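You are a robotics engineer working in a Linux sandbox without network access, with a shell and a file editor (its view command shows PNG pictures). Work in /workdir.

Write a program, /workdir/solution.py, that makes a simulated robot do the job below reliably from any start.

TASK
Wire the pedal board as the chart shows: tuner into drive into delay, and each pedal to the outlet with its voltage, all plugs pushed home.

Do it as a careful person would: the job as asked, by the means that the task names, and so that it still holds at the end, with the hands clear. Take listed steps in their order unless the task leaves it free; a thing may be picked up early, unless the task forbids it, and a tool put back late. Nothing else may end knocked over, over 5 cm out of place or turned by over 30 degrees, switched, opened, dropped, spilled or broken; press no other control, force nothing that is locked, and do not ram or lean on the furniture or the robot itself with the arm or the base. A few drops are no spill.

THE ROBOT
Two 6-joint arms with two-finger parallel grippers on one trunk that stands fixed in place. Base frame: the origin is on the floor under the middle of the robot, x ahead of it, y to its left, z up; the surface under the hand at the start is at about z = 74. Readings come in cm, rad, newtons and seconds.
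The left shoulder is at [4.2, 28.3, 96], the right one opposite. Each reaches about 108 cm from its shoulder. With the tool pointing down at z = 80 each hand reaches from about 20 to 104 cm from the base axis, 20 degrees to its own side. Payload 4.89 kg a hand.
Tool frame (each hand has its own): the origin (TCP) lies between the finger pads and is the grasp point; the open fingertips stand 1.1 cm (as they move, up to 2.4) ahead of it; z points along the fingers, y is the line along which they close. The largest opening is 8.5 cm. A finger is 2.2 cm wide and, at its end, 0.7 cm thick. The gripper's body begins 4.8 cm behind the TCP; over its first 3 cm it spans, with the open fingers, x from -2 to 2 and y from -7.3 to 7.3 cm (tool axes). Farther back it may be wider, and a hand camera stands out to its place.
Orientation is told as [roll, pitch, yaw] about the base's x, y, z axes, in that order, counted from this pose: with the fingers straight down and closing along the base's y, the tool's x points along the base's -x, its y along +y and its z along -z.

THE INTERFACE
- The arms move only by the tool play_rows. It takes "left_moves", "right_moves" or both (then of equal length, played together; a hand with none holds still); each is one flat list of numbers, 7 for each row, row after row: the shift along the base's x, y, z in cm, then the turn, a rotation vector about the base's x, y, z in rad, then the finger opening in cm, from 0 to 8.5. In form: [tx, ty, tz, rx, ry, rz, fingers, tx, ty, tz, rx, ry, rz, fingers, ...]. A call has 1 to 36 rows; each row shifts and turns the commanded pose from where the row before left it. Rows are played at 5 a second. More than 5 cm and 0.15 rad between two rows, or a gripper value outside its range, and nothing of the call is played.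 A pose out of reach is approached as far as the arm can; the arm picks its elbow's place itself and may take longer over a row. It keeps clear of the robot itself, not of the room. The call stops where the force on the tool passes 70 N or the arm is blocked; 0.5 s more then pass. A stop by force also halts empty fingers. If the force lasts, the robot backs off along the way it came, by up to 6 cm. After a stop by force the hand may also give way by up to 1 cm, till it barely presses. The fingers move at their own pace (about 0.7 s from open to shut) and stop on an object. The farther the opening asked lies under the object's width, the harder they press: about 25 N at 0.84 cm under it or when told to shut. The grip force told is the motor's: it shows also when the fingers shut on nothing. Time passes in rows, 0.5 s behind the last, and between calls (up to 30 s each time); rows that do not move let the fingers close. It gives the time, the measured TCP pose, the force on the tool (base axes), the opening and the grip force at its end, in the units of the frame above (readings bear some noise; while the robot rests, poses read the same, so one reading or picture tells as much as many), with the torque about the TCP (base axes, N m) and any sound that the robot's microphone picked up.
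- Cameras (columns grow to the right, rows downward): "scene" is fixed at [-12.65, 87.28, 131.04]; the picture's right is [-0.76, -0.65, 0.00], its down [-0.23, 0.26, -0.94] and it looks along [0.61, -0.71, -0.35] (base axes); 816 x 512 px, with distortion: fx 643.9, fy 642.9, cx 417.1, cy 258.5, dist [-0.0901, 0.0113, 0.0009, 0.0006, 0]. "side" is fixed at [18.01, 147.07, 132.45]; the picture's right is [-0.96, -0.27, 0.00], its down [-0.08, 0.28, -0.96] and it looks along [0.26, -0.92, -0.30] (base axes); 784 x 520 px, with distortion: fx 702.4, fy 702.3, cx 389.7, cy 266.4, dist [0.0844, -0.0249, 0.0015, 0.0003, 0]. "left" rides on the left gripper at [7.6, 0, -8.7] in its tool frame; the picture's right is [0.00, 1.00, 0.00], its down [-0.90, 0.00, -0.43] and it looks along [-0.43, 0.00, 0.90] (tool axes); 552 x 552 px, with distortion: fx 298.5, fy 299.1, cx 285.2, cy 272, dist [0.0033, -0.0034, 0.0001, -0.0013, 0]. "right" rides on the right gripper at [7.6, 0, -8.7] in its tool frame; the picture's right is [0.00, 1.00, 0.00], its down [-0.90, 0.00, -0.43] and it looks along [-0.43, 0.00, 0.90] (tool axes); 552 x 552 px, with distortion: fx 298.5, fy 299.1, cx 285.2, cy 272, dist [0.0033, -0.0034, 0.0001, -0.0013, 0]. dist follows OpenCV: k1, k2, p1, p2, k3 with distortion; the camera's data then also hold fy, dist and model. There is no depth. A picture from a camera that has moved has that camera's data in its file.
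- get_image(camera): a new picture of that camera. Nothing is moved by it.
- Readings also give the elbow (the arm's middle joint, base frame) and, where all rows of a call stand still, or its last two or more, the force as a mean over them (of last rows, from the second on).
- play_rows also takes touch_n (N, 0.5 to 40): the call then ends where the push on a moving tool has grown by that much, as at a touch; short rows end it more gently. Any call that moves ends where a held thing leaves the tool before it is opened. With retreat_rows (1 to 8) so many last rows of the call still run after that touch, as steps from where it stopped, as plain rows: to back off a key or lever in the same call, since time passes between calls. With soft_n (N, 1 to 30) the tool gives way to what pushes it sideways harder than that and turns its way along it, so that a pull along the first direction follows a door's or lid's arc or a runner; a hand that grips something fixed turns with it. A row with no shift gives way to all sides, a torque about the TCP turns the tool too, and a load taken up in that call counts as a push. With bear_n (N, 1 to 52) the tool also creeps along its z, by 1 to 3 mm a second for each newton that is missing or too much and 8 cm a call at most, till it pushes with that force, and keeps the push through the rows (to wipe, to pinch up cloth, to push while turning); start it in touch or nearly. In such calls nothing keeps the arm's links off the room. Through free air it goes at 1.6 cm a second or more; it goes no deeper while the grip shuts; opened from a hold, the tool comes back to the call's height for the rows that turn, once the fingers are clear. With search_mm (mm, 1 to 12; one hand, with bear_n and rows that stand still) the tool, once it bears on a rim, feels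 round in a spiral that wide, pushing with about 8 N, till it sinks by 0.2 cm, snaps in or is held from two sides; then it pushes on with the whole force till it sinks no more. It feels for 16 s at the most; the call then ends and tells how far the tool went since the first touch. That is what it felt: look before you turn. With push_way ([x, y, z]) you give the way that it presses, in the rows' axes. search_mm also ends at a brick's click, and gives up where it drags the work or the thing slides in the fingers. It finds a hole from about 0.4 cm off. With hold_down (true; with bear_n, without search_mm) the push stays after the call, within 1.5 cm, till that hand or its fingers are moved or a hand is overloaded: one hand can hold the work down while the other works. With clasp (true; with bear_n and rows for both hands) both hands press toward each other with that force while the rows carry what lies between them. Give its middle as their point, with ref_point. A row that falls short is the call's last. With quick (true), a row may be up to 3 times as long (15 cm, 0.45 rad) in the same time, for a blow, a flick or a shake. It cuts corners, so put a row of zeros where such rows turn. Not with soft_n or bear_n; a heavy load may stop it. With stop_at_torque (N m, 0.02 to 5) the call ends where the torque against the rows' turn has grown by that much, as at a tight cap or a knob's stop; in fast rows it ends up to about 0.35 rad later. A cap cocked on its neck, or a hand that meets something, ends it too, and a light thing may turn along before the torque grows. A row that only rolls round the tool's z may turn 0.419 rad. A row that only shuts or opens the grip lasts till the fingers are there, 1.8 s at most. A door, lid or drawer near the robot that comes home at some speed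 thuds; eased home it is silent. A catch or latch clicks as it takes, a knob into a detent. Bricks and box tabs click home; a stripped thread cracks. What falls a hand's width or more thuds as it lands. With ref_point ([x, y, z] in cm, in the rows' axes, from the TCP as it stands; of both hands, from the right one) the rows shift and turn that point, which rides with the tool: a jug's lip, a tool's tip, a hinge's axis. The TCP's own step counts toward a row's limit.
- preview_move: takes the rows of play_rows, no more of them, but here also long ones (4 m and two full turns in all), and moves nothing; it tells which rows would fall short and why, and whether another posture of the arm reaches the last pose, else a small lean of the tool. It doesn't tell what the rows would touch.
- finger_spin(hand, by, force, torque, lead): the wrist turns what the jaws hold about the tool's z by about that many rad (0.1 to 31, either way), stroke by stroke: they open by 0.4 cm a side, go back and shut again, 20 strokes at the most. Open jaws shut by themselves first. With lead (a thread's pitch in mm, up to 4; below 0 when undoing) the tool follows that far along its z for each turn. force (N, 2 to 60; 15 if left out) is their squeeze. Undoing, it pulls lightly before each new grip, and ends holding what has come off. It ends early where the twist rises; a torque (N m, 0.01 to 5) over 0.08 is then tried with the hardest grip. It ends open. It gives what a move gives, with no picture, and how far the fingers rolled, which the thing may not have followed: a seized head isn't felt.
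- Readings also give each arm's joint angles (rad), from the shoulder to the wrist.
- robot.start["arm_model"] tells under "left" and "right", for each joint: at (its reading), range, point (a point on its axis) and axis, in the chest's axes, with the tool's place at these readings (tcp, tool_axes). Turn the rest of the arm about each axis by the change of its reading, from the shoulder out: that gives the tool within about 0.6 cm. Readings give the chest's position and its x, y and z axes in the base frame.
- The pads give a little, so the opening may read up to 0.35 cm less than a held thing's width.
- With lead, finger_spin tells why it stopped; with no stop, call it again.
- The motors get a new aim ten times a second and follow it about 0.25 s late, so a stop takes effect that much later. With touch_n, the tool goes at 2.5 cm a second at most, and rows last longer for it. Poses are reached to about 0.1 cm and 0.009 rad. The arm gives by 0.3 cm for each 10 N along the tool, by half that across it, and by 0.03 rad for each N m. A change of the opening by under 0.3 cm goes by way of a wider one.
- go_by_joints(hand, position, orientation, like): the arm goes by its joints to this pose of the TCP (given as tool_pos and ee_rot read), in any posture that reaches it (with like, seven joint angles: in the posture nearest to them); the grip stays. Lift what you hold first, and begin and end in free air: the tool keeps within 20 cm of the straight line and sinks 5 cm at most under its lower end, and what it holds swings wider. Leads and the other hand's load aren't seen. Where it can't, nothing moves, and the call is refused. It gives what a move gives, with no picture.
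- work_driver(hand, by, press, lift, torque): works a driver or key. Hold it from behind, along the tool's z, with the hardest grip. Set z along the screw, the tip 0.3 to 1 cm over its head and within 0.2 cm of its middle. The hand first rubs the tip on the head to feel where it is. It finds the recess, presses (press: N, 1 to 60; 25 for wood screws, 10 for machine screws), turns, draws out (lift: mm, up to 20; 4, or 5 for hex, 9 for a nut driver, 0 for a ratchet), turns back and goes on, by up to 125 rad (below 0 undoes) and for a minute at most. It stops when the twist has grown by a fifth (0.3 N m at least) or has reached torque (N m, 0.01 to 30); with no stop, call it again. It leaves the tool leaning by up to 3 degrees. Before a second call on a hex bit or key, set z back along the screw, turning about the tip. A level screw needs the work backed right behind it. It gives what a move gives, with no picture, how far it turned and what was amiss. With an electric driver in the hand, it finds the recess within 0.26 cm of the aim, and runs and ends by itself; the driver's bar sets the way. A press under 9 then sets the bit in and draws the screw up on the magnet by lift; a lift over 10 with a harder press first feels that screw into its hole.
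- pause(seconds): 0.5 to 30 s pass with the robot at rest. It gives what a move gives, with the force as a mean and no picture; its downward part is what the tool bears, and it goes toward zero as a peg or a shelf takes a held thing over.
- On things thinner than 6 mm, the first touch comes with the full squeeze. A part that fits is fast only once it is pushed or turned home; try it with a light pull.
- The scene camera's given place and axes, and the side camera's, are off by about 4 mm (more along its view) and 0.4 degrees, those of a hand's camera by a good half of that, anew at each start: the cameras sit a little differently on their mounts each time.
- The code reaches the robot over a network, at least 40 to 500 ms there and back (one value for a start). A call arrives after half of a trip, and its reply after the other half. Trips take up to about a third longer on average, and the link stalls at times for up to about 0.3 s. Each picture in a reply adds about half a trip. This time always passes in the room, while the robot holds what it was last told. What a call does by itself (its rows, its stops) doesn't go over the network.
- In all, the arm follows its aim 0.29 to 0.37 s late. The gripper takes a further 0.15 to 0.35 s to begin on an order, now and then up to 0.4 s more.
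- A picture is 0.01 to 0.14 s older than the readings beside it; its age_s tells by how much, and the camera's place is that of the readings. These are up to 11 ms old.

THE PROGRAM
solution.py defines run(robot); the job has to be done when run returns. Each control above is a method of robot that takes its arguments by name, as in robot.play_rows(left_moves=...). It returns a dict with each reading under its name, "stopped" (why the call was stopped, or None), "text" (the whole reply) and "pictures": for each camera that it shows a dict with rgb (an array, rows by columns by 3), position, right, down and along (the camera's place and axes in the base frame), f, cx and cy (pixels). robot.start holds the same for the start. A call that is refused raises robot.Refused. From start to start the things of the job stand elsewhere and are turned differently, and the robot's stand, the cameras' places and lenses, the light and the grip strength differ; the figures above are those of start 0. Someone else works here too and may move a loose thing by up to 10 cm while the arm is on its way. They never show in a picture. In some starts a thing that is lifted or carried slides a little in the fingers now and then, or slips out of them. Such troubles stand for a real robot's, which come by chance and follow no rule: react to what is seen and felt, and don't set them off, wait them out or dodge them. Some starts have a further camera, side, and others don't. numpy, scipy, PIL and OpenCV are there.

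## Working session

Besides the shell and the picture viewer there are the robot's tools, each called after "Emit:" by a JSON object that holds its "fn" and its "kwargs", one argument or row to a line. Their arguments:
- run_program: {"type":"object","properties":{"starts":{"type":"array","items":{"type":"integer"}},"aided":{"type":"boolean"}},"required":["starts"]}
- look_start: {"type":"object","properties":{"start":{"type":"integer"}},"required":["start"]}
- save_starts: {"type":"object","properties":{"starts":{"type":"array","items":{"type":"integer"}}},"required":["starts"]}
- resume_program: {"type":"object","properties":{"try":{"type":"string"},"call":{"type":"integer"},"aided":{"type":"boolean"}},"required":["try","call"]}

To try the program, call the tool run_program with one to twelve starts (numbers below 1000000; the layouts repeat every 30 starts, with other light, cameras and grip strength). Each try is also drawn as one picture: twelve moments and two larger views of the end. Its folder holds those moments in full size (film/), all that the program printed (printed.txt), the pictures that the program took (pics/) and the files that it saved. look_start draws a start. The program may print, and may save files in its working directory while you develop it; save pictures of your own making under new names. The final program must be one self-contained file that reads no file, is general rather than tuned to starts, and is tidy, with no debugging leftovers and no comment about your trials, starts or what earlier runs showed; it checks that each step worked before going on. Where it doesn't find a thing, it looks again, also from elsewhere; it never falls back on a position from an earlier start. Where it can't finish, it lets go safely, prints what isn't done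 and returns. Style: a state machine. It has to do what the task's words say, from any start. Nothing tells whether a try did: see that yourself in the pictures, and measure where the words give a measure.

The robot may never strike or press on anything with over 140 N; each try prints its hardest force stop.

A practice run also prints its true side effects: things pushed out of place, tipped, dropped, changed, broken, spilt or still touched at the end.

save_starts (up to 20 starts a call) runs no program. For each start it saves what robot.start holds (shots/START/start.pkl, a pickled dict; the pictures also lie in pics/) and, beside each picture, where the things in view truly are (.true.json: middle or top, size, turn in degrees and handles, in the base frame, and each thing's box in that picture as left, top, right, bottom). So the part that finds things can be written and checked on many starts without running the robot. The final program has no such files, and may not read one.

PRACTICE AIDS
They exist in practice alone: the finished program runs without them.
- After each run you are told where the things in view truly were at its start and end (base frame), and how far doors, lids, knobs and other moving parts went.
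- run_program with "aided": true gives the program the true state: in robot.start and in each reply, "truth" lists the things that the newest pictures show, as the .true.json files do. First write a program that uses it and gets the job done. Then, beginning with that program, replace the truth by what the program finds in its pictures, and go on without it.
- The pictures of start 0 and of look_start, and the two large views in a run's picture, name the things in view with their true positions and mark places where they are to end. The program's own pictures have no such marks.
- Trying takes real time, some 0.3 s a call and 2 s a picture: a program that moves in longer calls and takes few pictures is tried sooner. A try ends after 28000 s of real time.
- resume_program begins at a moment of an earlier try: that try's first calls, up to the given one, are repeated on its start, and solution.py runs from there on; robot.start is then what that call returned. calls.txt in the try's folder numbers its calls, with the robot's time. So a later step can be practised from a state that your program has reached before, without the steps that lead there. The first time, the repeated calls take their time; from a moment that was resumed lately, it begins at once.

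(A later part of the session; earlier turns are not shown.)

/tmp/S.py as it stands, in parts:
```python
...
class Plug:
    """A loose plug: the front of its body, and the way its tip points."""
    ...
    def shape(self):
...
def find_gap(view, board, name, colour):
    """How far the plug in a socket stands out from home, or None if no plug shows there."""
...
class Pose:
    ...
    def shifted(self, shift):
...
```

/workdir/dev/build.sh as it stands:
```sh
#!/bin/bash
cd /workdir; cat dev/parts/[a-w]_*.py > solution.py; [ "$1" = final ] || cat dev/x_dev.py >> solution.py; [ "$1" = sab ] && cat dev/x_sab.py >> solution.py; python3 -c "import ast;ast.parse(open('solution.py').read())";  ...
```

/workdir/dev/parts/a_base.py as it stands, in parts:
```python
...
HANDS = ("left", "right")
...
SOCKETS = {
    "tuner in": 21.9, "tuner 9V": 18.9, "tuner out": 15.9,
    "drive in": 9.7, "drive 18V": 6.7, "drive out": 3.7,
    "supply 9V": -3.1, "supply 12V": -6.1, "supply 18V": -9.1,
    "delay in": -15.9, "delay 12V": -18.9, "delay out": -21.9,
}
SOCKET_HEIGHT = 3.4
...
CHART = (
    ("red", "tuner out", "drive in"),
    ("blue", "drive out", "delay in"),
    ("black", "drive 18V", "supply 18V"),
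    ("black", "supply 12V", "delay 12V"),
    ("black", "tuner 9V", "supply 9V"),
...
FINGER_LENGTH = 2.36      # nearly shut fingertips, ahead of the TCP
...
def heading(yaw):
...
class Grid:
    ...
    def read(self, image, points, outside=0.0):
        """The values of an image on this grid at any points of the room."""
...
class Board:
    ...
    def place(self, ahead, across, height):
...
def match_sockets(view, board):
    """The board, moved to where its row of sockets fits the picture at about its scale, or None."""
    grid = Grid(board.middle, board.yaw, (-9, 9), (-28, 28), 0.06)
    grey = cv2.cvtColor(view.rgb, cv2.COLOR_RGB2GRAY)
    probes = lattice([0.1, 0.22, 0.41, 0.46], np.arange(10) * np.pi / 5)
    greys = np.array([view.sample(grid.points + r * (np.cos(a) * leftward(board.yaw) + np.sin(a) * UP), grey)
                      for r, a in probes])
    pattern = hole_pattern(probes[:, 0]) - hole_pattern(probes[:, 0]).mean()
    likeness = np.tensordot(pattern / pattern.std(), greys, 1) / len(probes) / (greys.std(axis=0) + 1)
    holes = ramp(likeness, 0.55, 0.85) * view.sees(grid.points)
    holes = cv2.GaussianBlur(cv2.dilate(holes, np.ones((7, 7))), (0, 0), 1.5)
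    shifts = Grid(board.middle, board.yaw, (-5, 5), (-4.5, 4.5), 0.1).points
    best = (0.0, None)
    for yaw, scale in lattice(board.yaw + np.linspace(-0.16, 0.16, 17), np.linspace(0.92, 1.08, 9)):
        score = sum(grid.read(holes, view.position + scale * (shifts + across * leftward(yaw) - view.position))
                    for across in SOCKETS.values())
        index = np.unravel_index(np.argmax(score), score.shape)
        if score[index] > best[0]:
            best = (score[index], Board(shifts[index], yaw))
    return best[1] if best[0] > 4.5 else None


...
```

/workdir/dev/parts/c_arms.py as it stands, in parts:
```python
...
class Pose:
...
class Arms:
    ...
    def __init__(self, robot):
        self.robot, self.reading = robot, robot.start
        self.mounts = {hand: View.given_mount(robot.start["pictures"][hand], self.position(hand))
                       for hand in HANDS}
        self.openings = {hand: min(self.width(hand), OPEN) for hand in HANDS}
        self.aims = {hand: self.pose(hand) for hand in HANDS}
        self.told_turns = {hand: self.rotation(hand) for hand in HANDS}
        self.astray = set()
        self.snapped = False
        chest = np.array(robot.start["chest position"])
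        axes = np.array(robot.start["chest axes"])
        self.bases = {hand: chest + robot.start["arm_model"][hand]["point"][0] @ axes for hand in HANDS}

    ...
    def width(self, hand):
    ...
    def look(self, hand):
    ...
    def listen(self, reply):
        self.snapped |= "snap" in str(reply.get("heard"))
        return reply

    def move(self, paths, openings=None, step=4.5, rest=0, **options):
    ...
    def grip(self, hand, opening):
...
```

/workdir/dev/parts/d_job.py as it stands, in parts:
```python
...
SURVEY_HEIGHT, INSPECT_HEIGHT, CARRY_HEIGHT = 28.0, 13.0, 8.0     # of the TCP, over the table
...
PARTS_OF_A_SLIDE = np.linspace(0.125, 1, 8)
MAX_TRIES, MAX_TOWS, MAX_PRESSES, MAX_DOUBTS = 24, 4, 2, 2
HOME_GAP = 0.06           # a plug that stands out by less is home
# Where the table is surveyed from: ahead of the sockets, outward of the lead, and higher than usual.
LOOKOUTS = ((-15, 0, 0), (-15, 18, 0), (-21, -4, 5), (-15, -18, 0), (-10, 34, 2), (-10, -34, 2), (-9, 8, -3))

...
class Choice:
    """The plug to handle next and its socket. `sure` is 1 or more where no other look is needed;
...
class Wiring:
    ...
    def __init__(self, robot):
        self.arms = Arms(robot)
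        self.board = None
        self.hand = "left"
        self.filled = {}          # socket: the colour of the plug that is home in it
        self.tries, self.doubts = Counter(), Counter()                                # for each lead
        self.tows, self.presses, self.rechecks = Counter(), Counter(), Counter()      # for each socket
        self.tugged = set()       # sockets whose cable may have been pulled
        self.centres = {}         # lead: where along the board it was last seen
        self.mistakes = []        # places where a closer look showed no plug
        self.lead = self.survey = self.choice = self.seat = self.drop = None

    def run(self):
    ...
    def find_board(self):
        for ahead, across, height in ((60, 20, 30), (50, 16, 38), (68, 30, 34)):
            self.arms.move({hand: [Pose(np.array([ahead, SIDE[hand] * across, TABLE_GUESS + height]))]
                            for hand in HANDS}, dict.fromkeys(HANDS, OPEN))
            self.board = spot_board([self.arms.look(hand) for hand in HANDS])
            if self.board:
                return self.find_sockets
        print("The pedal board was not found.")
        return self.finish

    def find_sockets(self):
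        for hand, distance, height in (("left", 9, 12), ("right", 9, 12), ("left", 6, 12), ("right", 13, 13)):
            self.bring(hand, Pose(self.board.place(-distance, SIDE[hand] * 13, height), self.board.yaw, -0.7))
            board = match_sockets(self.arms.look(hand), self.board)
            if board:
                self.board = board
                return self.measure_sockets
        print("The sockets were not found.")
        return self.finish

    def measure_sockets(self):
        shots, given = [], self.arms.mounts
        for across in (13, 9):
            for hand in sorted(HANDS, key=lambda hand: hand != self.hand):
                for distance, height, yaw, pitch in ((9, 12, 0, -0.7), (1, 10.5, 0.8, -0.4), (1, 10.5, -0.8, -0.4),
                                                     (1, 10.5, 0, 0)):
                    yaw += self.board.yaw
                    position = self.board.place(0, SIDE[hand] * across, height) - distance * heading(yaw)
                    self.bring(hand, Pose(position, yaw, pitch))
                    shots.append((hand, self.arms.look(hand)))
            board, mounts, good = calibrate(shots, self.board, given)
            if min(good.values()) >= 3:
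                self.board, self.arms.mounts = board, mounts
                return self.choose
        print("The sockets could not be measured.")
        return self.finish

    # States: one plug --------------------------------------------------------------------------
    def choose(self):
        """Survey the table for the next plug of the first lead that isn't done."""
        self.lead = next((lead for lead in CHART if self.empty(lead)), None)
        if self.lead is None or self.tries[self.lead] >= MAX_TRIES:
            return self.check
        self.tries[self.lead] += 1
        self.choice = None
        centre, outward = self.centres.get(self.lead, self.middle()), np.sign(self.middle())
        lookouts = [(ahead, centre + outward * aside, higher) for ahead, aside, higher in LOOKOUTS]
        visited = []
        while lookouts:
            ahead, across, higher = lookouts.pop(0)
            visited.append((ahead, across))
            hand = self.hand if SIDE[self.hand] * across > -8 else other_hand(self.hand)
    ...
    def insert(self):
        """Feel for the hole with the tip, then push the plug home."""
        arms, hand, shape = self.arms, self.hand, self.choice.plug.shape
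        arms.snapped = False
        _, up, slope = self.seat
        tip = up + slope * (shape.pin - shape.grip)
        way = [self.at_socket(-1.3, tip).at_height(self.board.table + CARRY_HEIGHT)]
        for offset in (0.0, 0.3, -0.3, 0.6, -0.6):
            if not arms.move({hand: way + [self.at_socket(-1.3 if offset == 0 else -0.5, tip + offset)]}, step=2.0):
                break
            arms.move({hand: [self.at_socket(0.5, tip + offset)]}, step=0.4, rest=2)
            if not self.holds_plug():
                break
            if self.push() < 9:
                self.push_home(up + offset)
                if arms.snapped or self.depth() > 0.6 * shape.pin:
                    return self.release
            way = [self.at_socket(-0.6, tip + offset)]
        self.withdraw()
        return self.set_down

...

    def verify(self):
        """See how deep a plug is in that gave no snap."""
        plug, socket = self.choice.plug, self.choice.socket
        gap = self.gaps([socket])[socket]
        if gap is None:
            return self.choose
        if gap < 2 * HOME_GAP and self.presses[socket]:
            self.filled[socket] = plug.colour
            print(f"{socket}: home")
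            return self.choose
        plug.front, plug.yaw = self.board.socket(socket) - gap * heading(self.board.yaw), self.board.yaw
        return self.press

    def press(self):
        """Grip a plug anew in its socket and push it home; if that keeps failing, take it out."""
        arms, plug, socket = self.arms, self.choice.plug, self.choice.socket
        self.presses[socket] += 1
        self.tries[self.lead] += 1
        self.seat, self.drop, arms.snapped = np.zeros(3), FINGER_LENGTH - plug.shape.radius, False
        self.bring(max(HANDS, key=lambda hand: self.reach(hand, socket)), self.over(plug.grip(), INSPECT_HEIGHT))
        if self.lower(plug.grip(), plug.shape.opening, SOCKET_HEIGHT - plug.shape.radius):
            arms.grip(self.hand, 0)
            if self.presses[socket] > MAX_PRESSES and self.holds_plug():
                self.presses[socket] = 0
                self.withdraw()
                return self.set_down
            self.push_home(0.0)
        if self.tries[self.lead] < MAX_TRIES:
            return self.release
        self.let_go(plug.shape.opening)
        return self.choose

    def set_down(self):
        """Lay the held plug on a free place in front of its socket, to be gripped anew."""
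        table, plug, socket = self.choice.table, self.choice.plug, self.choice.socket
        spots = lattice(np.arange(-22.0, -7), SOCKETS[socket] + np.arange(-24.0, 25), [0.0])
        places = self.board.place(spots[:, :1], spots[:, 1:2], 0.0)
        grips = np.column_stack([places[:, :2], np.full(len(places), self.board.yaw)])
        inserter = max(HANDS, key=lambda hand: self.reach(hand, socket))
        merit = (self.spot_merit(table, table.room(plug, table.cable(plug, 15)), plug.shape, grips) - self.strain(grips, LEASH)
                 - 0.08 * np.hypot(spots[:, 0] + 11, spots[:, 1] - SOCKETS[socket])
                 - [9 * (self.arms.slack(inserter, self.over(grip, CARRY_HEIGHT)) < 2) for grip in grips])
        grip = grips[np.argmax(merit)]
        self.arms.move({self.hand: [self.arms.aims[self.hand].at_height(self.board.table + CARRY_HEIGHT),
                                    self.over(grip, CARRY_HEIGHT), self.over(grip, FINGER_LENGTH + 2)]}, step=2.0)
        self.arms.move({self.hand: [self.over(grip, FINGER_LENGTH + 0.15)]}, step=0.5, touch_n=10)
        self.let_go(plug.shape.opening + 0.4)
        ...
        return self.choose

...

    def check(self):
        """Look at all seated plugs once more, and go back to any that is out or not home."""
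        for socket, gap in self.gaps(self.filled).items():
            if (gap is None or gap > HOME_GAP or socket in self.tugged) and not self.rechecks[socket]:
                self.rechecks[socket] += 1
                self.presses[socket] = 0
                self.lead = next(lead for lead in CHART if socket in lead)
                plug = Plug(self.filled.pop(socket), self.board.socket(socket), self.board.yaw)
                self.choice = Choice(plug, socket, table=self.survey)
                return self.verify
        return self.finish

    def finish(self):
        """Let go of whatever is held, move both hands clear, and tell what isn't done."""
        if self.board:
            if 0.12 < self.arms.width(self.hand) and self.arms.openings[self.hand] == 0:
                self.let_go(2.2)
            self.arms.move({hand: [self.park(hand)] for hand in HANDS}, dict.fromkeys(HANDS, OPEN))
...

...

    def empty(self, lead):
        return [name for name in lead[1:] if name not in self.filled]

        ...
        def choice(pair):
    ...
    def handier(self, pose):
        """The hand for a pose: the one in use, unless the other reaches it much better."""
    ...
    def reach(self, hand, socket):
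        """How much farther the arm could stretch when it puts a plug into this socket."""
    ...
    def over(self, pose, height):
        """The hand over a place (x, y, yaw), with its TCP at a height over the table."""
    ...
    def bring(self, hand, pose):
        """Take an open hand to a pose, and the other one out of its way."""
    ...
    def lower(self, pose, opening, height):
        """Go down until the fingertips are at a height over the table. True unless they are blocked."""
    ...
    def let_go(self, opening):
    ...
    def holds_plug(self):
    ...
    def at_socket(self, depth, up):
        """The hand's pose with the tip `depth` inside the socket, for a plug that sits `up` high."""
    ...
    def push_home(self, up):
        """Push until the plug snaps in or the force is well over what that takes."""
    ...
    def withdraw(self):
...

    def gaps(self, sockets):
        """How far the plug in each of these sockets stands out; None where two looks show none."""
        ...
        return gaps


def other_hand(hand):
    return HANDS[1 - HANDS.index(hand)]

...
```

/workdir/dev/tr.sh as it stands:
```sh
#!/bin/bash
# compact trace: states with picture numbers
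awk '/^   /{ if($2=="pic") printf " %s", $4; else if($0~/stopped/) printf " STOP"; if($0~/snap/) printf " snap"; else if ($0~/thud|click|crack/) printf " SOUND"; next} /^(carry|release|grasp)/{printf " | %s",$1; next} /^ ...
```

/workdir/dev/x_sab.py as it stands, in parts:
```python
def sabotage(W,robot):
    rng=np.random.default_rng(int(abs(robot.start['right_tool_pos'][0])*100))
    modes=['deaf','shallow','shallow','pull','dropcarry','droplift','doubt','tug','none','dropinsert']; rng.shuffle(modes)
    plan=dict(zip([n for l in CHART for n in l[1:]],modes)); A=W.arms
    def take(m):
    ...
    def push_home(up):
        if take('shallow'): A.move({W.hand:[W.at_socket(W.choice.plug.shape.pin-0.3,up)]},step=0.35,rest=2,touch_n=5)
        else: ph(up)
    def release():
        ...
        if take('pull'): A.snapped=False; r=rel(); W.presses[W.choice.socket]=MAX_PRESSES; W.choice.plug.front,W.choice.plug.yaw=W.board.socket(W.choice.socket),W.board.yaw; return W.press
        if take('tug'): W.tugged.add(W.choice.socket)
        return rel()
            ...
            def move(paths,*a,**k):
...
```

```bash
cd /workdir; python3 - <<'E'
p='dev/parts/a_base.py'; s=open(p).read()
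s=s.replace("return best[1] if best[0] > 4.5 else None","return best[1] if best[0] > 5.5 else None"); open(p,'w').write(s)
p='dev/parts/c_arms.py'; s=open(p).read()
s=s.replace("        self.snapped = False\n","        self.snapped = self.popped = False      # the sounds of a plug going home and coming out\n")
s=s.replace("""        self.snapped |= "snap" in str(reply.get("heard"))
""","""        self.snapped |= "snap" in str(reply.get("heard"))
        self.popped |= "pop" in str(reply.get("heard"))
""")
open(p,'w').write(s)
p='dev/parts/d_job.py'; s=open(p).read()
def rep(a,b):
    global s
    assert s.count(a)==1,(s.count(a),a); s=s.replace(a,b)
rep("MAX_TRIES, MAX_TOWS, MAX_PRESSES, MAX_DOUBTS = 24, 4, 2, 2\nHOME_GAP = 0.06           # a plug that stands out by less is home\n",
"MAX_TRIES, MAX_TOWS, MAX_PRESSES, MAX_DOUBTS = 24, 4, 2, 2\nSUSPECT_GAP = 0.04        # a plug that seems to stand out by more is pressed once more\nHOME_GAP = 0.1            # a pressed plug that stands out by less is home\n"
"# Where the sockets are looked for from: the hand, its distance from them, and its height.\nSOCKET_LOOKOUTS = ((\"left\", 9, 12), (\"right\", 9, 12), (\"left\", 6, 12), (\"right\", 13, 13))\n")
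rep("""        self.hand = "left"
""","""        self.hand = "left"
        self.socket_lookouts = iter(SOCKET_LOOKOUTS)
""")
rep("""for hand, distance, height in (("left", 9, 12), ("right", 9, 12), ("left", 6, 12), ("right", 13, 13)):""","for hand, distance, height in self.socket_lookouts:")
rep("""        print("The sockets could not be measured.")
        return self.finish
""","        return self.find_sockets\n")
rep("""        self.lead = next((lead for lead in CHART if self.empty(lead)), None)
        if self.lead is None or self.tries[self.lead] >= MAX_TRIES:
            return self.check
""","""        self.lead = self.next_lead()
        if self.lead is None or self.arms.popped:
            return self.check
""")
rep("""    def empty(self, lead):""","""    def next_lead(self):
        \"\"\"The first lead that isn't done; None if there is none, or if that one was given up.\"\"\"
        lead = next((lead for lead in CHART if self.empty(lead)), None)
        return lead if self.tries[lead] < MAX_TRIES else None

    def empty(self, lead):""")
rep("""        arms.snapped = False
        _, up, slope""","""        arms.snapped, self.presses[self.choice.socket] = False, 0
        _, up, slope""")
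a=s.index("    def verify(self):"); b=s.index("    def set_down(self):")
s=s[:a]+'''    def verify(self):
        """See how deep a plug is in that gave no snap. It counts as home once it was pressed and shows no gap."""
        plug, socket = self.choice.plug, self.choice.socket
        gap = self.gaps([socket], HOME_GAP)[socket] or 0.0
        if gap < HOME_GAP and self.presses[socket]:
            self.filled[socket] = plug.colour
            print(f"{socket}: home")
            return self.choose
        plug.front, plug.yaw = self.board.socket(socket) - max(gap, 0) * heading(self.board.yaw), self.board.yaw
        return self.press if self.tries[self.lead] < MAX_TRIES else self.choose

    def press(self):
        """Grip a plug anew in its socket and push it home; if that keeps failing, take it out."""
        arms, plug, socket = self.arms, self.choice.plug, self.choice.socket
        self.presses[socket] += 1
        self.tries[self.lead] += 1
        self.seat, self.drop, arms.snapped = np.zeros(3), FINGER_LENGTH - plug.shape.radius, False
        self.bring(max(HANDS, key=lambda hand: self.reach(hand, socket)), self.over(plug.grip(), INSPECT_HEIGHT))
        if self.lower(plug.grip(), plug.shape.opening, SOCKET_HEIGHT - plug.shape.radius):
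            arms.grip(self.hand, 0)
            if arms.width(self.hand) < 2 * plug.shape.radius - 0.2:
                self.let_go(plug.shape.opening)
                return self.choose
            if self.presses[socket] > MAX_PRESSES and self.holds_plug():
                self.withdraw()
                return self.set_down
            self.push_home(0.0)
        return self.release

'''+s[b:]
a=s.index("    def check(self):"); b=s.index("    def finish(self):")
s=s[:a]+'''    def check(self):
        """Look at all seated plugs once more, and go back to any that may be out or not home."""
        self.arms.popped = False
        gaps = self.gaps(self.filled, np.inf)
        for socket in sorted(gaps, key=lambda socket: gaps[socket] is not None):
            suspect = gaps[socket] is None or gaps[socket] > SUSPECT_GAP or socket in self.tugged
            if suspect and self.rechecks[socket] < MAX_PRESSES:
                self.rechecks[socket] += 1
                self.tugged.discard(socket)
                self.presses[socket] = 0
                self.lead = next(lead for lead in CHART if socket in lead)
                plug = Plug(self.filled.pop(socket), self.board.socket(socket), self.board.yaw)
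                self.choice = Choice(plug, socket, table=self.survey)
                return self.verify
        return self.choose if self.next_lead() else self.finish

'''+s[b:]
a=s.index("    def gaps(self, sockets):"); b=s.index("def other_hand")
s=s[:a]+'''    def gaps(self, sockets, limit):
        """How far the plug in each of these sockets stands out, or None; over `limit`, it is looked at twice."""
        colours = {name: lead[0] for lead in CHART for name in lead[1:]}
        gaps = dict.fromkeys(sockets)
        for ahead, aside in ((-1.0, 4.0), (-4.0, -1.0)):
            waiting = sorted((name for name in gaps if gaps[name] is None or gaps[name] > limit), key=SOCKETS.get)
            while waiting:
                across = SOCKETS[waiting[0]] + aside
                pose = Pose(self.board.place(ahead, across, INSPECT_HEIGHT - 1), self.board.yaw)
                self.bring(self.handier(pose), pose)
                view = self.arms.look(self.hand)
                while waiting and SOCKETS[waiting[0]] < across + 7:
                    name = waiting.pop(0)
                    both = gaps[name], find_gap(view, self.board, name, colours[name])
                    gaps[name] = min((gap for gap in both if gap is not None), default=None)
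        return gaps


'''+s[b:]
open(p,'w').write(s)
E
grep -n "tries\[" dev/parts/d_job.py
```

```text
106:        self.tries[self.lead] += 1
124:            if self.choice and (self.choice.sure >= 1 or len(visited) >= 4 and self.tries[self.lead] % 3):
129:        self.tries[self.lead] += MAX_TRIES // 3
276:        return self.press if self.tries[self.lead] < MAX_TRIES else self.choose
282:        self.tries[self.lead] += 1
346:        return lead if self.tries[lead] < MAX_TRIES else None
```

```bash
cd /workdir; python3 - <<'E'
p='dev/parts/d_job.py'; s=open(p).read()
def rep(a,b):
    global s
    assert s.count(a)==1,(s.count(a),a); s=s.replace(a,b)
a=s.index("    def verify(self):"); b=s.index("    def set_down(self):")
s=s[:a]+'''    def verify(self):
        """Look at a plug that gave no snap. It is home once it was pressed and shows no gap."""
        plug, socket = self.choice.plug, self.choice.socket
        gap = self.gaps([socket], HOME_GAP)[socket]
        if self.presses[socket] and (self.felt if gap is None else gap < HOME_GAP):
            self.filled[socket] = plug.colour
            print(f"{socket}: home")
            return self.choose
        if self.presses[socket] and gap is None or self.tries[self.lead] >= MAX_TRIES:
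            return self.choose
        plug.front = self.board.socket(socket) - max(gap or 0.0, 0.0) * heading(self.board.yaw)
        plug.yaw = self.board.yaw
        return self.press

    def press(self):
        """Grip a plug anew in its socket and push it home; if that keeps failing, take it out."""
        arms, plug, socket = self.arms, self.choice.plug, self.choice.socket
        self.presses[socket] += 1
        self.tries[self.lead] += 1
        self.seat, self.drop, arms.snapped = np.zeros(3), FINGER_LENGTH - plug.shape.radius, False
        self.bring(max(HANDS, key=lambda hand: self.reach(hand, socket)), self.over(plug.grip(), INSPECT_HEIGHT))
        self.felt = (self.lower(plug.grip(), plug.shape.opening, SOCKET_HEIGHT - plug.shape.radius)
                     and arms.grip(self.hand, 0) > 2 * plug.shape.radius - 0.2)
        if self.felt and self.presses[socket] > MAX_PRESSES and self.holds_plug():
            self.withdraw()
            return self.set_down
        if self.felt:
            self.push_home(0.0)
        return self.release

'''+s[b:]
rep("        self.lead = self.survey = self.choice = self.seat = self.drop = None\n","""        self.lead = self.survey = self.choice = None
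        self.drop = None          # how far the held plug's axis is under the TCP
        self.seat = None          # how far it is off that place: ahead, up, and its slope
        self.felt = False         # whether the fingers found a plug in the socket last pressed
""")
open(p,'w').write(s)
p='dev/x_sab.py'; s=open(p).read()
rep("['deaf','shallow','shallow','pull','dropcarry','droplift','doubt','tug','none','dropinsert']","['steal','half','half','dropcarry','dropcarry','droplift','doubt','none','none','dropinsert']")
rep("        if take('tug')","        if take('steal'): W.withdraw(); A.move({W.hand:[A.aims[W.hand].shifted([-3,0,0])]},step=1)\n        if take('tug')")
rep("        else: ph(up)","        elif take('half'): A.move({W.hand:[W.at_socket(W.choice.plug.shape.pin*0.62+0.05,up)]},step=0.35,rest=2,touch_n=5)\n        else: ph(up)")
open(p,'w').write(s)
E
dev/build.sh sab
```

```text
1489 solution.py
```

Emit:
{"fn": "run_program", "kwargs": {
  "starts": [32,35,39,47,48,60]
}}

```text
start 32: the program ran to its end; ended at 650 s after 355 calls; force stops 0; side effects: none; picture: runs/010_start32/film.png
truly, at the start (base frame, cm): red patch lead middle [58.0, 17.3, 74.3]; jack plug middle [70.3, 20.9, 74.7], turned -96.0 degrees; jack plug middle [69.3, 11.3, 74.7], turned -96.0 degrees; blue patch lead middle [51.1, -5.8, 74.4]; jack plug middle [61.2, 1.8, 74.7], turned -77.0 degrees; jack plug middle [63.8, -7.4, 74.7], turned -74.0 degrees; power lead middle [65.6, 42.0, 74.2]; power plug middle [77.3, 40.0, 74.6], turned -123.0 degrees; power plug middle [72.1, 32.0, 74.6], turned -123.0 degrees; power lead middle [53.4, 3.2, 74.2]; power plug middle [64.8, 6.4, 74.6], turned -97.0 degrees; power plug middle [63.4, -3.1, 74.6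], turned -94.0 degrees; power lead middle [52.7, -21.8, 74.2]; power plug middle [61.7, -14.1, 74.6], turned -73.0 degrees; power plug middle [64.5, -23.3, 74.6], turned -73.0 degrees
truly, at the end (base frame, cm): red patch lead middle [64.0, 15.0, 75.8]; jack plug middle [75.7, 18.0, 77.4], turned -90.0 degrees; jack plug middle [75.7, 11.8, 77.4], turned -90.0 degrees; blue patch lead middle [64.8, -4.1, 75.8]; jack plug middle [75.7, 5.8, 77.4], turned -89.0 degrees; jack plug middle [75.7, -13.8, 77.4], turned -90.0 degrees; power lead middle [65.5, 10.3, 75.8]; power plug middle [75.1, 21.0, 77.4], turned -90.0 degrees; power plug middle [75.0, -1.0, 77.5], turned -90.0 degrees; power lead middle [64.7, 0.4, 75.5]; power plug middle [75.1, 8.8, 77.3], turned -90.0 degrees; power plug middle [75.1, -7.0, 77.5], turned -90.0 degrees; power lead middle [64.5, -10.4, 75.8]; power plug middle [75.1, -4.0, 77.4], turned -90.0 degrees; power plug middle [75.1, -16.8, 77.5], turned -90.0 degrees
All ten plugs are home.
650.0 {'choose': 22, 'grasp': 17, 'insert': 12, 'uncover': 2, 'tow': 2, 'set_down': 2, 'verify': 4, 'press': 2}

start 35: the program ran to its end; ended at 686 s after 364 calls; force stops 0; side effects: none; picture: runs/010_start35/film.png
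truly, at the start (base frame, cm): red patch lead middle [49.2, 10.4, 74.3]; jack plug middle [61.8, 12.2, 74.7], turned -103.0 degrees; jack plug middle [59.6, 2.9, 74.7], turned -103.0 degrees; blue patch lead middle [55.1, -8.1, 74.4]; jack plug middle [67.9, -7.9, 74.7], turned -110.0 degrees; jack plug middle [64.5, -16.9, 74.7], turned -111.0 degrees; power lead middle [60.0, 36.0, 74.2]; power plug middle [71.9, 35.8, 74.6], turned -115.0 degrees; power plug middle [67.8, 27.1, 74.6], turned -115.0 degrees; power lead middle [58.2, -7.7, 74.2]; power plug middle [69.0, -2.6, 74.6], turned -89.0 degrees; power plug middle [69.2, -12.2, 74.6], turned -89.0 degrees; power lead middle [50.1, -27.0, 74.2]; power plug middle [61.6, -24.2, 74.6], turned -100.0 degrees; power plug middle [59.9, -33.6, 74.6], turned -100.0 degrees
truly, at the end (base frame, cm): red patch lead middle [64.0, 14.9, 75.7]; jack plug middle [75.7, 18.0, 77.4], turned -90.0 degrees; jack plug middle [75.7, 11.8, 77.4], turned -90.0 degrees; blue patch lead middle [64.9, -3.8, 75.7]; jack plug middle [75.7, 5.8, 77.4], turned -90.0 degrees; jack plug middle [75.7, -13.8, 77.4], turned -90.0 degrees; power lead middle [65.5, 10.2, 75.8]; power plug middle [75.1, 21.0, 77.4], turned -90.0 degrees; power plug middle [75.0, -1.0, 77.5], turned -91.0 degrees; power lead middle [65.0, -0.5, 75.6]; power plug middle [75.1, 8.8, 77.4], turned -90.0 degrees; power plug middle [75.1, -7.0, 77.5], turned -90.0 degrees; power lead middle [64.5, -10.2, 75.7]; power plug middle [75.1, -4.0, 77.5], turned -90.0 degrees; power plug middle [75.1, -16.8, 77.3], turned -90.0 degrees
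All ten plugs are home.
686.1 {'choose': 22, 'grasp': 16, 'insert': 12, 'verify': 4, 'press': 3, 'uncover': 3, 'tow': 4, 'set_down': 2}

start 39: the program ran to its end; ended at 576 s after 320 calls; force stops 0; side effects: none; picture: runs/010_start39/film.png
truly, at the start (base frame, cm): red patch lead middle [58.6, 19.6, 74.3]; jack plug middle [71.2, 21.4, 74.7], turned -104.0 degrees; jack plug middle [69.0, 12.1, 74.7], turned -104.0 degrees; blue patch lead middle [57.8, -10.6, 74.3]; jack plug middle [70.1, -7.5, 74.7], turned -98.0 degrees; jack plug middle [68.9, -17.0, 74.7], turned -98.0 degrees; power lead middle [60.5, 30.1, 74.2]; power plug middle [71.1, 35.3, 74.6], turned -88.0 degrees; power plug middle [71.5, 25.7, 74.6], turned -88.0 degrees; power lead middle [60.3, 2.2, 74.2]; power plug middle [71.2, 6.8, 74.6], turned -91.0 degrees; power plug middle [71.1, -2.8, 74.6], turned -91.0 degrees; power lead middle [52.7, -23.4, 74.0]; power plug middle [59.2, -13.5, 74.6], turned -57.0 degrees; power plug middle [64.4, -21.4, 74.6], turned -57.0 degrees
truly, at the end (base frame, cm): red patch lead middle [69.0, 14.8, 75.7]; jack plug middle [80.7, 18.0, 77.4], turned -90.0 degrees; jack plug middle [80.7, 11.8, 77.4], turned -90.0 degrees; blue patch lead middle [69.8, -4.1, 75.8]; jack plug middle [80.7, 5.8, 77.4], turned -90.0 degrees; jack plug middle [80.7, -13.8, 77.4], turned -90.0 degrees; power lead middle [70.4, 10.3, 76.3]; power plug middle [80.1, 21.0, 77.5], turned -90.0 degrees; power plug middle [80.0, -1.0, 77.5], turned -91.0 degrees; power lead middle [69.9, 0.9, 75.3]; power plug middle [80.1, 8.8, 77.4], turned -90.0 degrees; power plug middle [80.1, -7.0, 77.4], turned -90.0 degrees; power lead middle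 [69.5, -10.6, 75.7]; power plug middle [80.1, -4.0, 77.4], turned -90.0 degrees; power plug middle [80.1, -16.8, 77.4], turned -90.0 degrees
All ten plugs are home.
576.2 {'choose': 20, 'grasp': 16, 'insert': 12, 'set_down': 2, 'uncover': 2, 'tow': 2, 'verify': 2, 'press': 1}

start 47: the program ran to its end; ended at 680 s after 388 calls; force stops 0; side effects: none; picture: runs/010_start47/film.png
truly, at the start (base frame, cm): red patch lead middle [57.5, 6.3, 74.2]; jack plug middle [68.9, 12.0, 74.7], turned -85.0 degrees; jack plug middle [69.7, 2.5, 74.7], turned -85.0 degrees; blue patch lead middle [64.5, -16.5, 74.3]; jack plug middle [74.3, -8.3, 74.7], turned -72.0 degrees; jack plug middle [77.3, -17.5, 74.7], turned -72.0 degrees; power lead middle [58.1, 27.5, 74.1]; power plug middle [68.2, 33.7, 74.6], turned -82.0 degrees; power plug middle [69.6, 24.4, 74.6], turned -82.0 degrees; power lead middle [68.7, 0.8, 74.2]; power plug middle [76.8, 9.5, 74.6], turned -67.0 degrees; power plug middle [80.6, 0.7, 74.6], turned -67.0 degrees; power lead middle [70.8, -28.9, 74.2]; power plug middle [81.7, -24.1, 74.6], turned -90.0 degrees; power plug middle [81.7, -33.7, 74.6], turned -90.0 degrees
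truly, at the end (base frame, cm): red patch lead middle [74.0, 14.8, 75.7]; jack plug middle [85.7, 18.0, 77.4], turned -90.0 degrees; jack plug middle [85.7, 11.8, 77.4], turned -90.0 degrees; blue patch lead middle [74.8, -3.9, 75.8]; jack plug middle [85.7, 5.8, 77.4], turned -90.0 degrees; jack plug middle [85.7, -13.8, 77.4], turned -90.0 degrees; power lead middle [75.4, 9.8, 76.3]; power plug middle [85.0, 21.0, 77.5], turned -88.0 degrees; power plug middle [85.0, -1.0, 77.5], turned -90.0 degrees; power lead middle [74.9, 1.1, 75.4]; power plug middle [85.1, 8.8, 77.4], turned -90.0 degrees; power plug middle [85.1, -7.1, 77.4], turned -88.0 degrees; power lead middle [74.5, -10.4, 75.7]; power plug middle [85.1, -4.0, 77.4], turned -90.0 degrees; power plug middle [85.1, -16.8, 77.4], turned -90.0 degrees
All ten plugs are home.
679.7 {'choose': 21, 'grasp': 18, 'insert': 14, 'uncover': 1, 'tow': 1, 'verify': 5, 'press': 4, 'set_down': 4}

start 48: the program ran to its end; ended at 727 s after 345 calls; force stops 0; side effects: none; picture: runs/010_start48/film.png
truly, at the start (base frame, cm): red patch lead middle [60.3, 7.8, 74.3]; jack plug middle [69.7, 16.5, 74.7], turned -69.0 degrees; jack plug middle [73.2, 7.6, 74.7], turned -69.0 degrees; blue patch lead middle [61.0, -17.4, 74.3]; jack plug middle [72.3, -11.5, 74.7], turned -84.0 degrees; jack plug middle [73.3, -21.0, 74.7], turned -84.0 degrees; power lead middle [67.8, 33.2, 74.2]; power plug middle [79.1, 37.1, 74.6], turned -95.0 degrees; power plug middle [78.3, 27.6, 74.6], turned -95.0 degrees; power lead middle [64.1, -2.3, 74.2]; power plug middle [74.7, 3.1, 74.6], turned -87.0 degrees; power plug middle [75.3, -6.5, 74.6], turned -87.0 degrees; power lead middle [59.2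, -35.2, 74.2]; power plug middle [70.5, -31.8, 74.6], turned -97.0 degrees; power plug middle [69.3, -41.4, 74.6], turned -97.0 degrees
truly, at the end (base frame, cm): red patch lead middle [69.0, 9.8, 75.7]; jack plug middle [80.7, 13.0, 77.4], turned -90.0 degrees; jack plug middle [80.7, 6.8, 77.4], turned -90.0 degrees; blue patch lead middle [69.8, -9.2, 75.8]; jack plug middle [80.7, 0.8, 77.4], turned -90.0 degrees; jack plug middle [80.7, -18.8, 77.4], turned -90.0 degrees; power lead middle [70.4, 5.4, 76.3]; power plug middle [80.1, 16.0, 77.4], turned -90.0 degrees; power plug middle [80.0, -6.0, 77.5], turned -91.0 degrees; power lead middle [69.8, -4.6, 75.4]; power plug middle [80.1, 3.8, 77.4], turned -90.0 degrees; power plug middle [80.1, -12.0, 77.4], turned -90.0 degrees; power lead middle [69.5, -15.3, 75.8]; power plug middle [80.0, -9.0, 77.5], turned -90.0 degrees; power plug middle [80.1, -21.8, 77.4], turned -90.0 degrees
All ten plugs are home.
726.5 {'choose': 21, 'grasp': 16, 'insert': 12, 'set_down': 2, 'uncover': 2, 'tow': 1, 'verify': 4, 'press': 2}

start 60: the program ran to its end; ended at 637 s after 330 calls; force stops 0; side effects: none; picture: runs/010_start60/film.png
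truly, at the start (base frame, cm): red patch lead middle [49.1, 3.3, 74.3]; jack plug middle [59.0, 11.4, 74.7], turned -73.0 degrees; jack plug middle [61.9, 2.2, 74.7], turned -73.0 degrees; blue patch lead middle [47.7, -23.5, 74.3]; jack plug middle [59.8, -19.3, 74.7], turned -92.0 degrees; jack plug middle [59.3, -28.9, 74.7], turned -92.0 degrees; power lead middle [56.1, 24.9, 74.2]; power plug middle [65.8, 31.8, 74.6], turned -78.0 degrees; power plug middle [67.7, 22.4, 74.6], turned -78.0 degrees; power lead middle [52.3, -9.5, 74.2]; power plug middle [62.6, -3.5, 74.6], turned -84.0 degrees; power plug middle [63.6, -13.1, 74.6], turned -84.0 degrees; power lead middle [50.8, -44.8, 74.2]; power plug middle [56.4, -34.3, 74.6], turned -52.0 degrees; power plug middle [62.3, -41.9, 74.6], turned -52.0 degrees
truly, at the end (base frame, cm): red patch lead middle [59.0, 4.9, 75.7]; jack plug middle [70.7, 8.0, 77.4], turned -90.0 degrees; jack plug middle [70.7, 1.8, 77.4], turned -90.0 degrees; blue patch lead middle [59.8, -14.1, 75.8]; jack plug middle [70.7, -4.2, 77.4], turned -90.0 degrees; jack plug middle [70.7, -23.8, 77.4], turned -90.0 degrees; power lead middle [60.4, 0.3, 76.3]; power plug middle [70.1, 11.0, 77.5], turned -90.0 degrees; power plug middle [70.0, -11.0, 77.5], turned -91.0 degrees; power lead middle [59.9, -9.5, 75.5]; power plug middle [70.1, -1.2, 77.5], turned -90.0 degrees; power plug middle [70.1, -17.0, 77.4], turned -90.0 degrees; power lead middle [59.5, -20.2, 75.7]; power plug middle [70.1, -14.0, 77.4], turned -90.0 degrees; power plug middle [70.1, -26.8, 77.4], turned -90.0 degrees
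All ten plugs are home.
637.0 {'choose': 21, 'grasp': 16, 'insert': 12, 'set_down': 2, 'verify': 2, 'press': 1, 'uncover': 3, 'tow': 2}
```

```bash
cd /workdir; for r in 47 35; do dev/tr.sh 010_start$r | sed 's/ sc [0-9.]* sure [0-9.]*//g; s/t=[0-9.]*//g; s/\(verify\|press\|set_down\)  [a-z]* [0-9a-zA-Z]* [a-z]* \[[-0-9. ]*\] yaw [-0-9.]*/\1/g' | cut -c1-330; done
```

```text
 | find_board   #1 #2 | find_sockets   #3 | measure_sockets   #4 #5 #6 #7 #8 #9 #10 #11
choose   #12 | inspect  tuner out red [69.7 12. ] yaw 0.08 #13 | grasp | carry #14 | insert drop 1.77 snap | release | ## tuner out: home
choose   #15 | inspect  drive in red [70.6 1.2] yaw -0.89 #16 | grasp | carry | ## SAB dropcarry drive in
choose   #17 | inspect  drive in red [75.2 10.2] yaw -0.17 #18 | uncover | tow #19
choose   #20 | inspect  drive in red [75.8 12.5] yaw -0.17 #21 | grasp | carry #22 | insert drop 1.76 snap | release | ## drive in: home
choose   #23 | inspect  drive out blue [75.1 -8.1] yaw 0.32 #24 | grasp | carry #25 | insert drop 1.90 snap | release | ## SAB steal drive out | ## drive out: home
choose   | check   #26 #27 #28 | verify #29 #30 | press | release | verify #31 #32
choose   #33 | inspect  drive out blue [79.5 6.8] yaw 0.33 #34 | grasp | carry #35 | insert drop 1.94 snap | release | ## drive out: home
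choose   #36 | inspect  delay in blue [ 77.8 -17.3] yaw -0.80 #37 | grasp | carry | ## SAB droplift delay in
choose   #38 | inspect  delay in blue [ 78.3 -16.1] yaw -0.85 #39 | grasp | carry #40 | insert drop 1.76 snap | release | ## delay in: home
choose   #41 | inspect  supply 18V black [82. 1.2] yaw 0.39 #42 | grasp | carry | ## SAB dropcarry supply 18V
choose   #43 | inspect  drive 18V black [78.2 10. ] yaw 0.42 #44 | grasp | carry #45 | insert drop 1.94 | ## SAB half drive 18V | set_down
choose   #46 | inspect  drive 18V black [75.9 7.8] yaw 0.03 #47 | grasp | carry #48 | insert drop 1.90 snap | release | ## drive 18V: home
choose   #49 | inspect  supply 18V black [80.4 -7.7] yaw -0.06 #50 | grasp | carry #51 | insert drop 1.92 snap | release | ## supply 18V: home
choose   #52 | inspect  supply 12V black [ 83.3 -24.2] yaw -0.01 #53 | grasp | carry #54 | insert drop 1.87 | ## SAB half supply 12V | release | verify #55 #56 | press | release | verify #57 #58 | press | release | verify #59 #60 | press | set_down
choose   #61 | inspect  supply 12V black [78.4 -3.5] yaw 0.24 #62 | grasp | carry #63 | insert drop 1.89 snap | release | ## supply 12V: home
choose   #64 | inspect  delay 12V black [ 81.8 -33.3] yaw -0.92 #65 | grasp | carry #66 | insert drop 1.90 snap | release | ## delay 12V: home
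choose   #67 #68 | inspect  supply 9V black [71. 24.5] yaw 0.14 #69 | grasp | carry | ## SAB doubt supply 9V | set_down
choose   #70 #71 | inspect  tuner 9V black [68.5 33.2] yaw 1.48 #72 | grasp | carry #73 | insert drop 1.92 | ## SAB dropinsert tuner 9V | set_down
choose   #74 | inspect  supply 9V black [79.9 -0.3] yaw -0.24 #75 | grasp | carry #76 | insert drop 2.06 snap | release | ## supply 9V: home
choose   #77 | inspect  tuner 9V black [77.2 21.9] yaw 0.56 #78 | grasp | carry #79 | insert drop 1.89 snap | release | ## tuner 9V: home
choose   | check   #80 #81 #82 #83 | finish   | ## All ten plugs are home.
 | find_board   #1 #2 | find_sockets   #3 | measure_sockets   #4 #5 #6 #7 #8 #9 #10 #11
choose   #12 | inspect  tuner out red [62.7 12. ] yaw -0.23 #13 | grasp | carry #14 | insert drop 1.72 snap | release | ## tuner out: home
choose   #15 | inspect  drive in red [60.5 1.9] yaw -0.88 #16 | grasp | carry #17 | insert drop 1.71 | ## SAB half drive in | release | verify #18 #19 | press snap | release | ## drive in: home
choose   #20 | inspect  drive out blue [68.9 -8.2] yaw -0.33 #21 | grasp | carry #22 | insert drop 1.80 | ## SAB half drive out STOP STOP | release | verify #23 #24 | press snap | release | ## drive out: home
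choose   #25 | inspect  delay in blue [ 64.3 -17.2] yaw -0.86 #26 | grasp | carry | ## SAB dropcarry delay in
choose   #27 | inspect  delay in blue [ 65.1 -14.5] yaw -0.85 #28 | grasp | carry #29 | insert drop 1.74 snap | release | ## delay in: home
choose   #30 | inspect  drive 18V black [71.8 -3.5] yaw -0.63 #31 | grasp | carry #32 | insert drop 1.88 snap | release | ## SAB steal drive 18V | ## drive 18V: home
choose   | check   #33 #34 #35 #36 | verify #37 #38 | press | release | verify #39 #40
choose   #41 | inspect  drive 18V black [72.4 8.9] yaw 0.33 #42 | uncover | tow #43
choose   #44 | inspect  drive 18V black [64.8 1.1] yaw -0.30 #45 | uncover | tow #46
choose   #47 | inspect  supply 18V black [61.6 -8.5] yaw -0.42 #48 | uncover | tow #49
choose   #50 | inspect  supply 18V black [60.6 -9.9] yaw -0.35 #51 | grasp | carry #52 | insert seat [-0.18 -0.06  0.01] drop 1.92 | ## SAB dropinsert supply 18V | set_down STOP
choose   #53 | inspect  supply 18V black [67.8 -7. ] yaw 0.00 #54 | grasp | carry #55 | insert drop 1.88 snap | release | ## supply 18V: home
choose   #56 | inspect  drive 18V black [64.9 1.4] yaw -0.35 #57 | tow #58
choose   #59 | inspect  drive 18V black [54.1 -8.2] yaw 0.12 #60 | grasp | carry #61 | insert seat [-0.2  -0.06  0.01] drop 2.04 snap | release | ## drive 18V: home
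choose   #62 | inspect  supply 12V black [ 63.1 -24.4] yaw -0.17 #63 | grasp | carry | ## SAB doubt supply 12V | set_down
choose   #64 | inspect  supply 12V black [68. -2.7] yaw 0.15 #65 | grasp | carry #66 | insert seat [-0.2  -0.06  0.01] drop 1.87 snap | release | ## supply 12V: home
choose   #67 | inspect  delay 12V black [ 60.3 -33.7] yaw -1.39 #68 | grasp | carry | ## SAB droplift delay 12V
choose   #69 | inspect  delay 12V black [ 60.7 -32.8] yaw -1.48 #70 | grasp | carry #71 | insert drop 1.86 snap | release | ## delay 12V: home
choose   #72 | inspect  supply 9V black [69.2 26.4] yaw -0.41 #73 | grasp | carry | ## SAB dropcarry supply 9V
choose   #74 | inspect  tuner 9V black [69.8 31.5] yaw 1.06 #75 | grasp | carry #76 | insert drop 1.93 snap | release | ## tuner 9V: home
choose   #77 | inspect  supply 9V black [67.4 -2.2] yaw -0.68 #78 | grasp | carry #79 | insert drop 1.99 snap | release | ## supply 9V: home
choose   | check   #80 #81 #82 #83 | finish   | ## All ten plugs are home.
```

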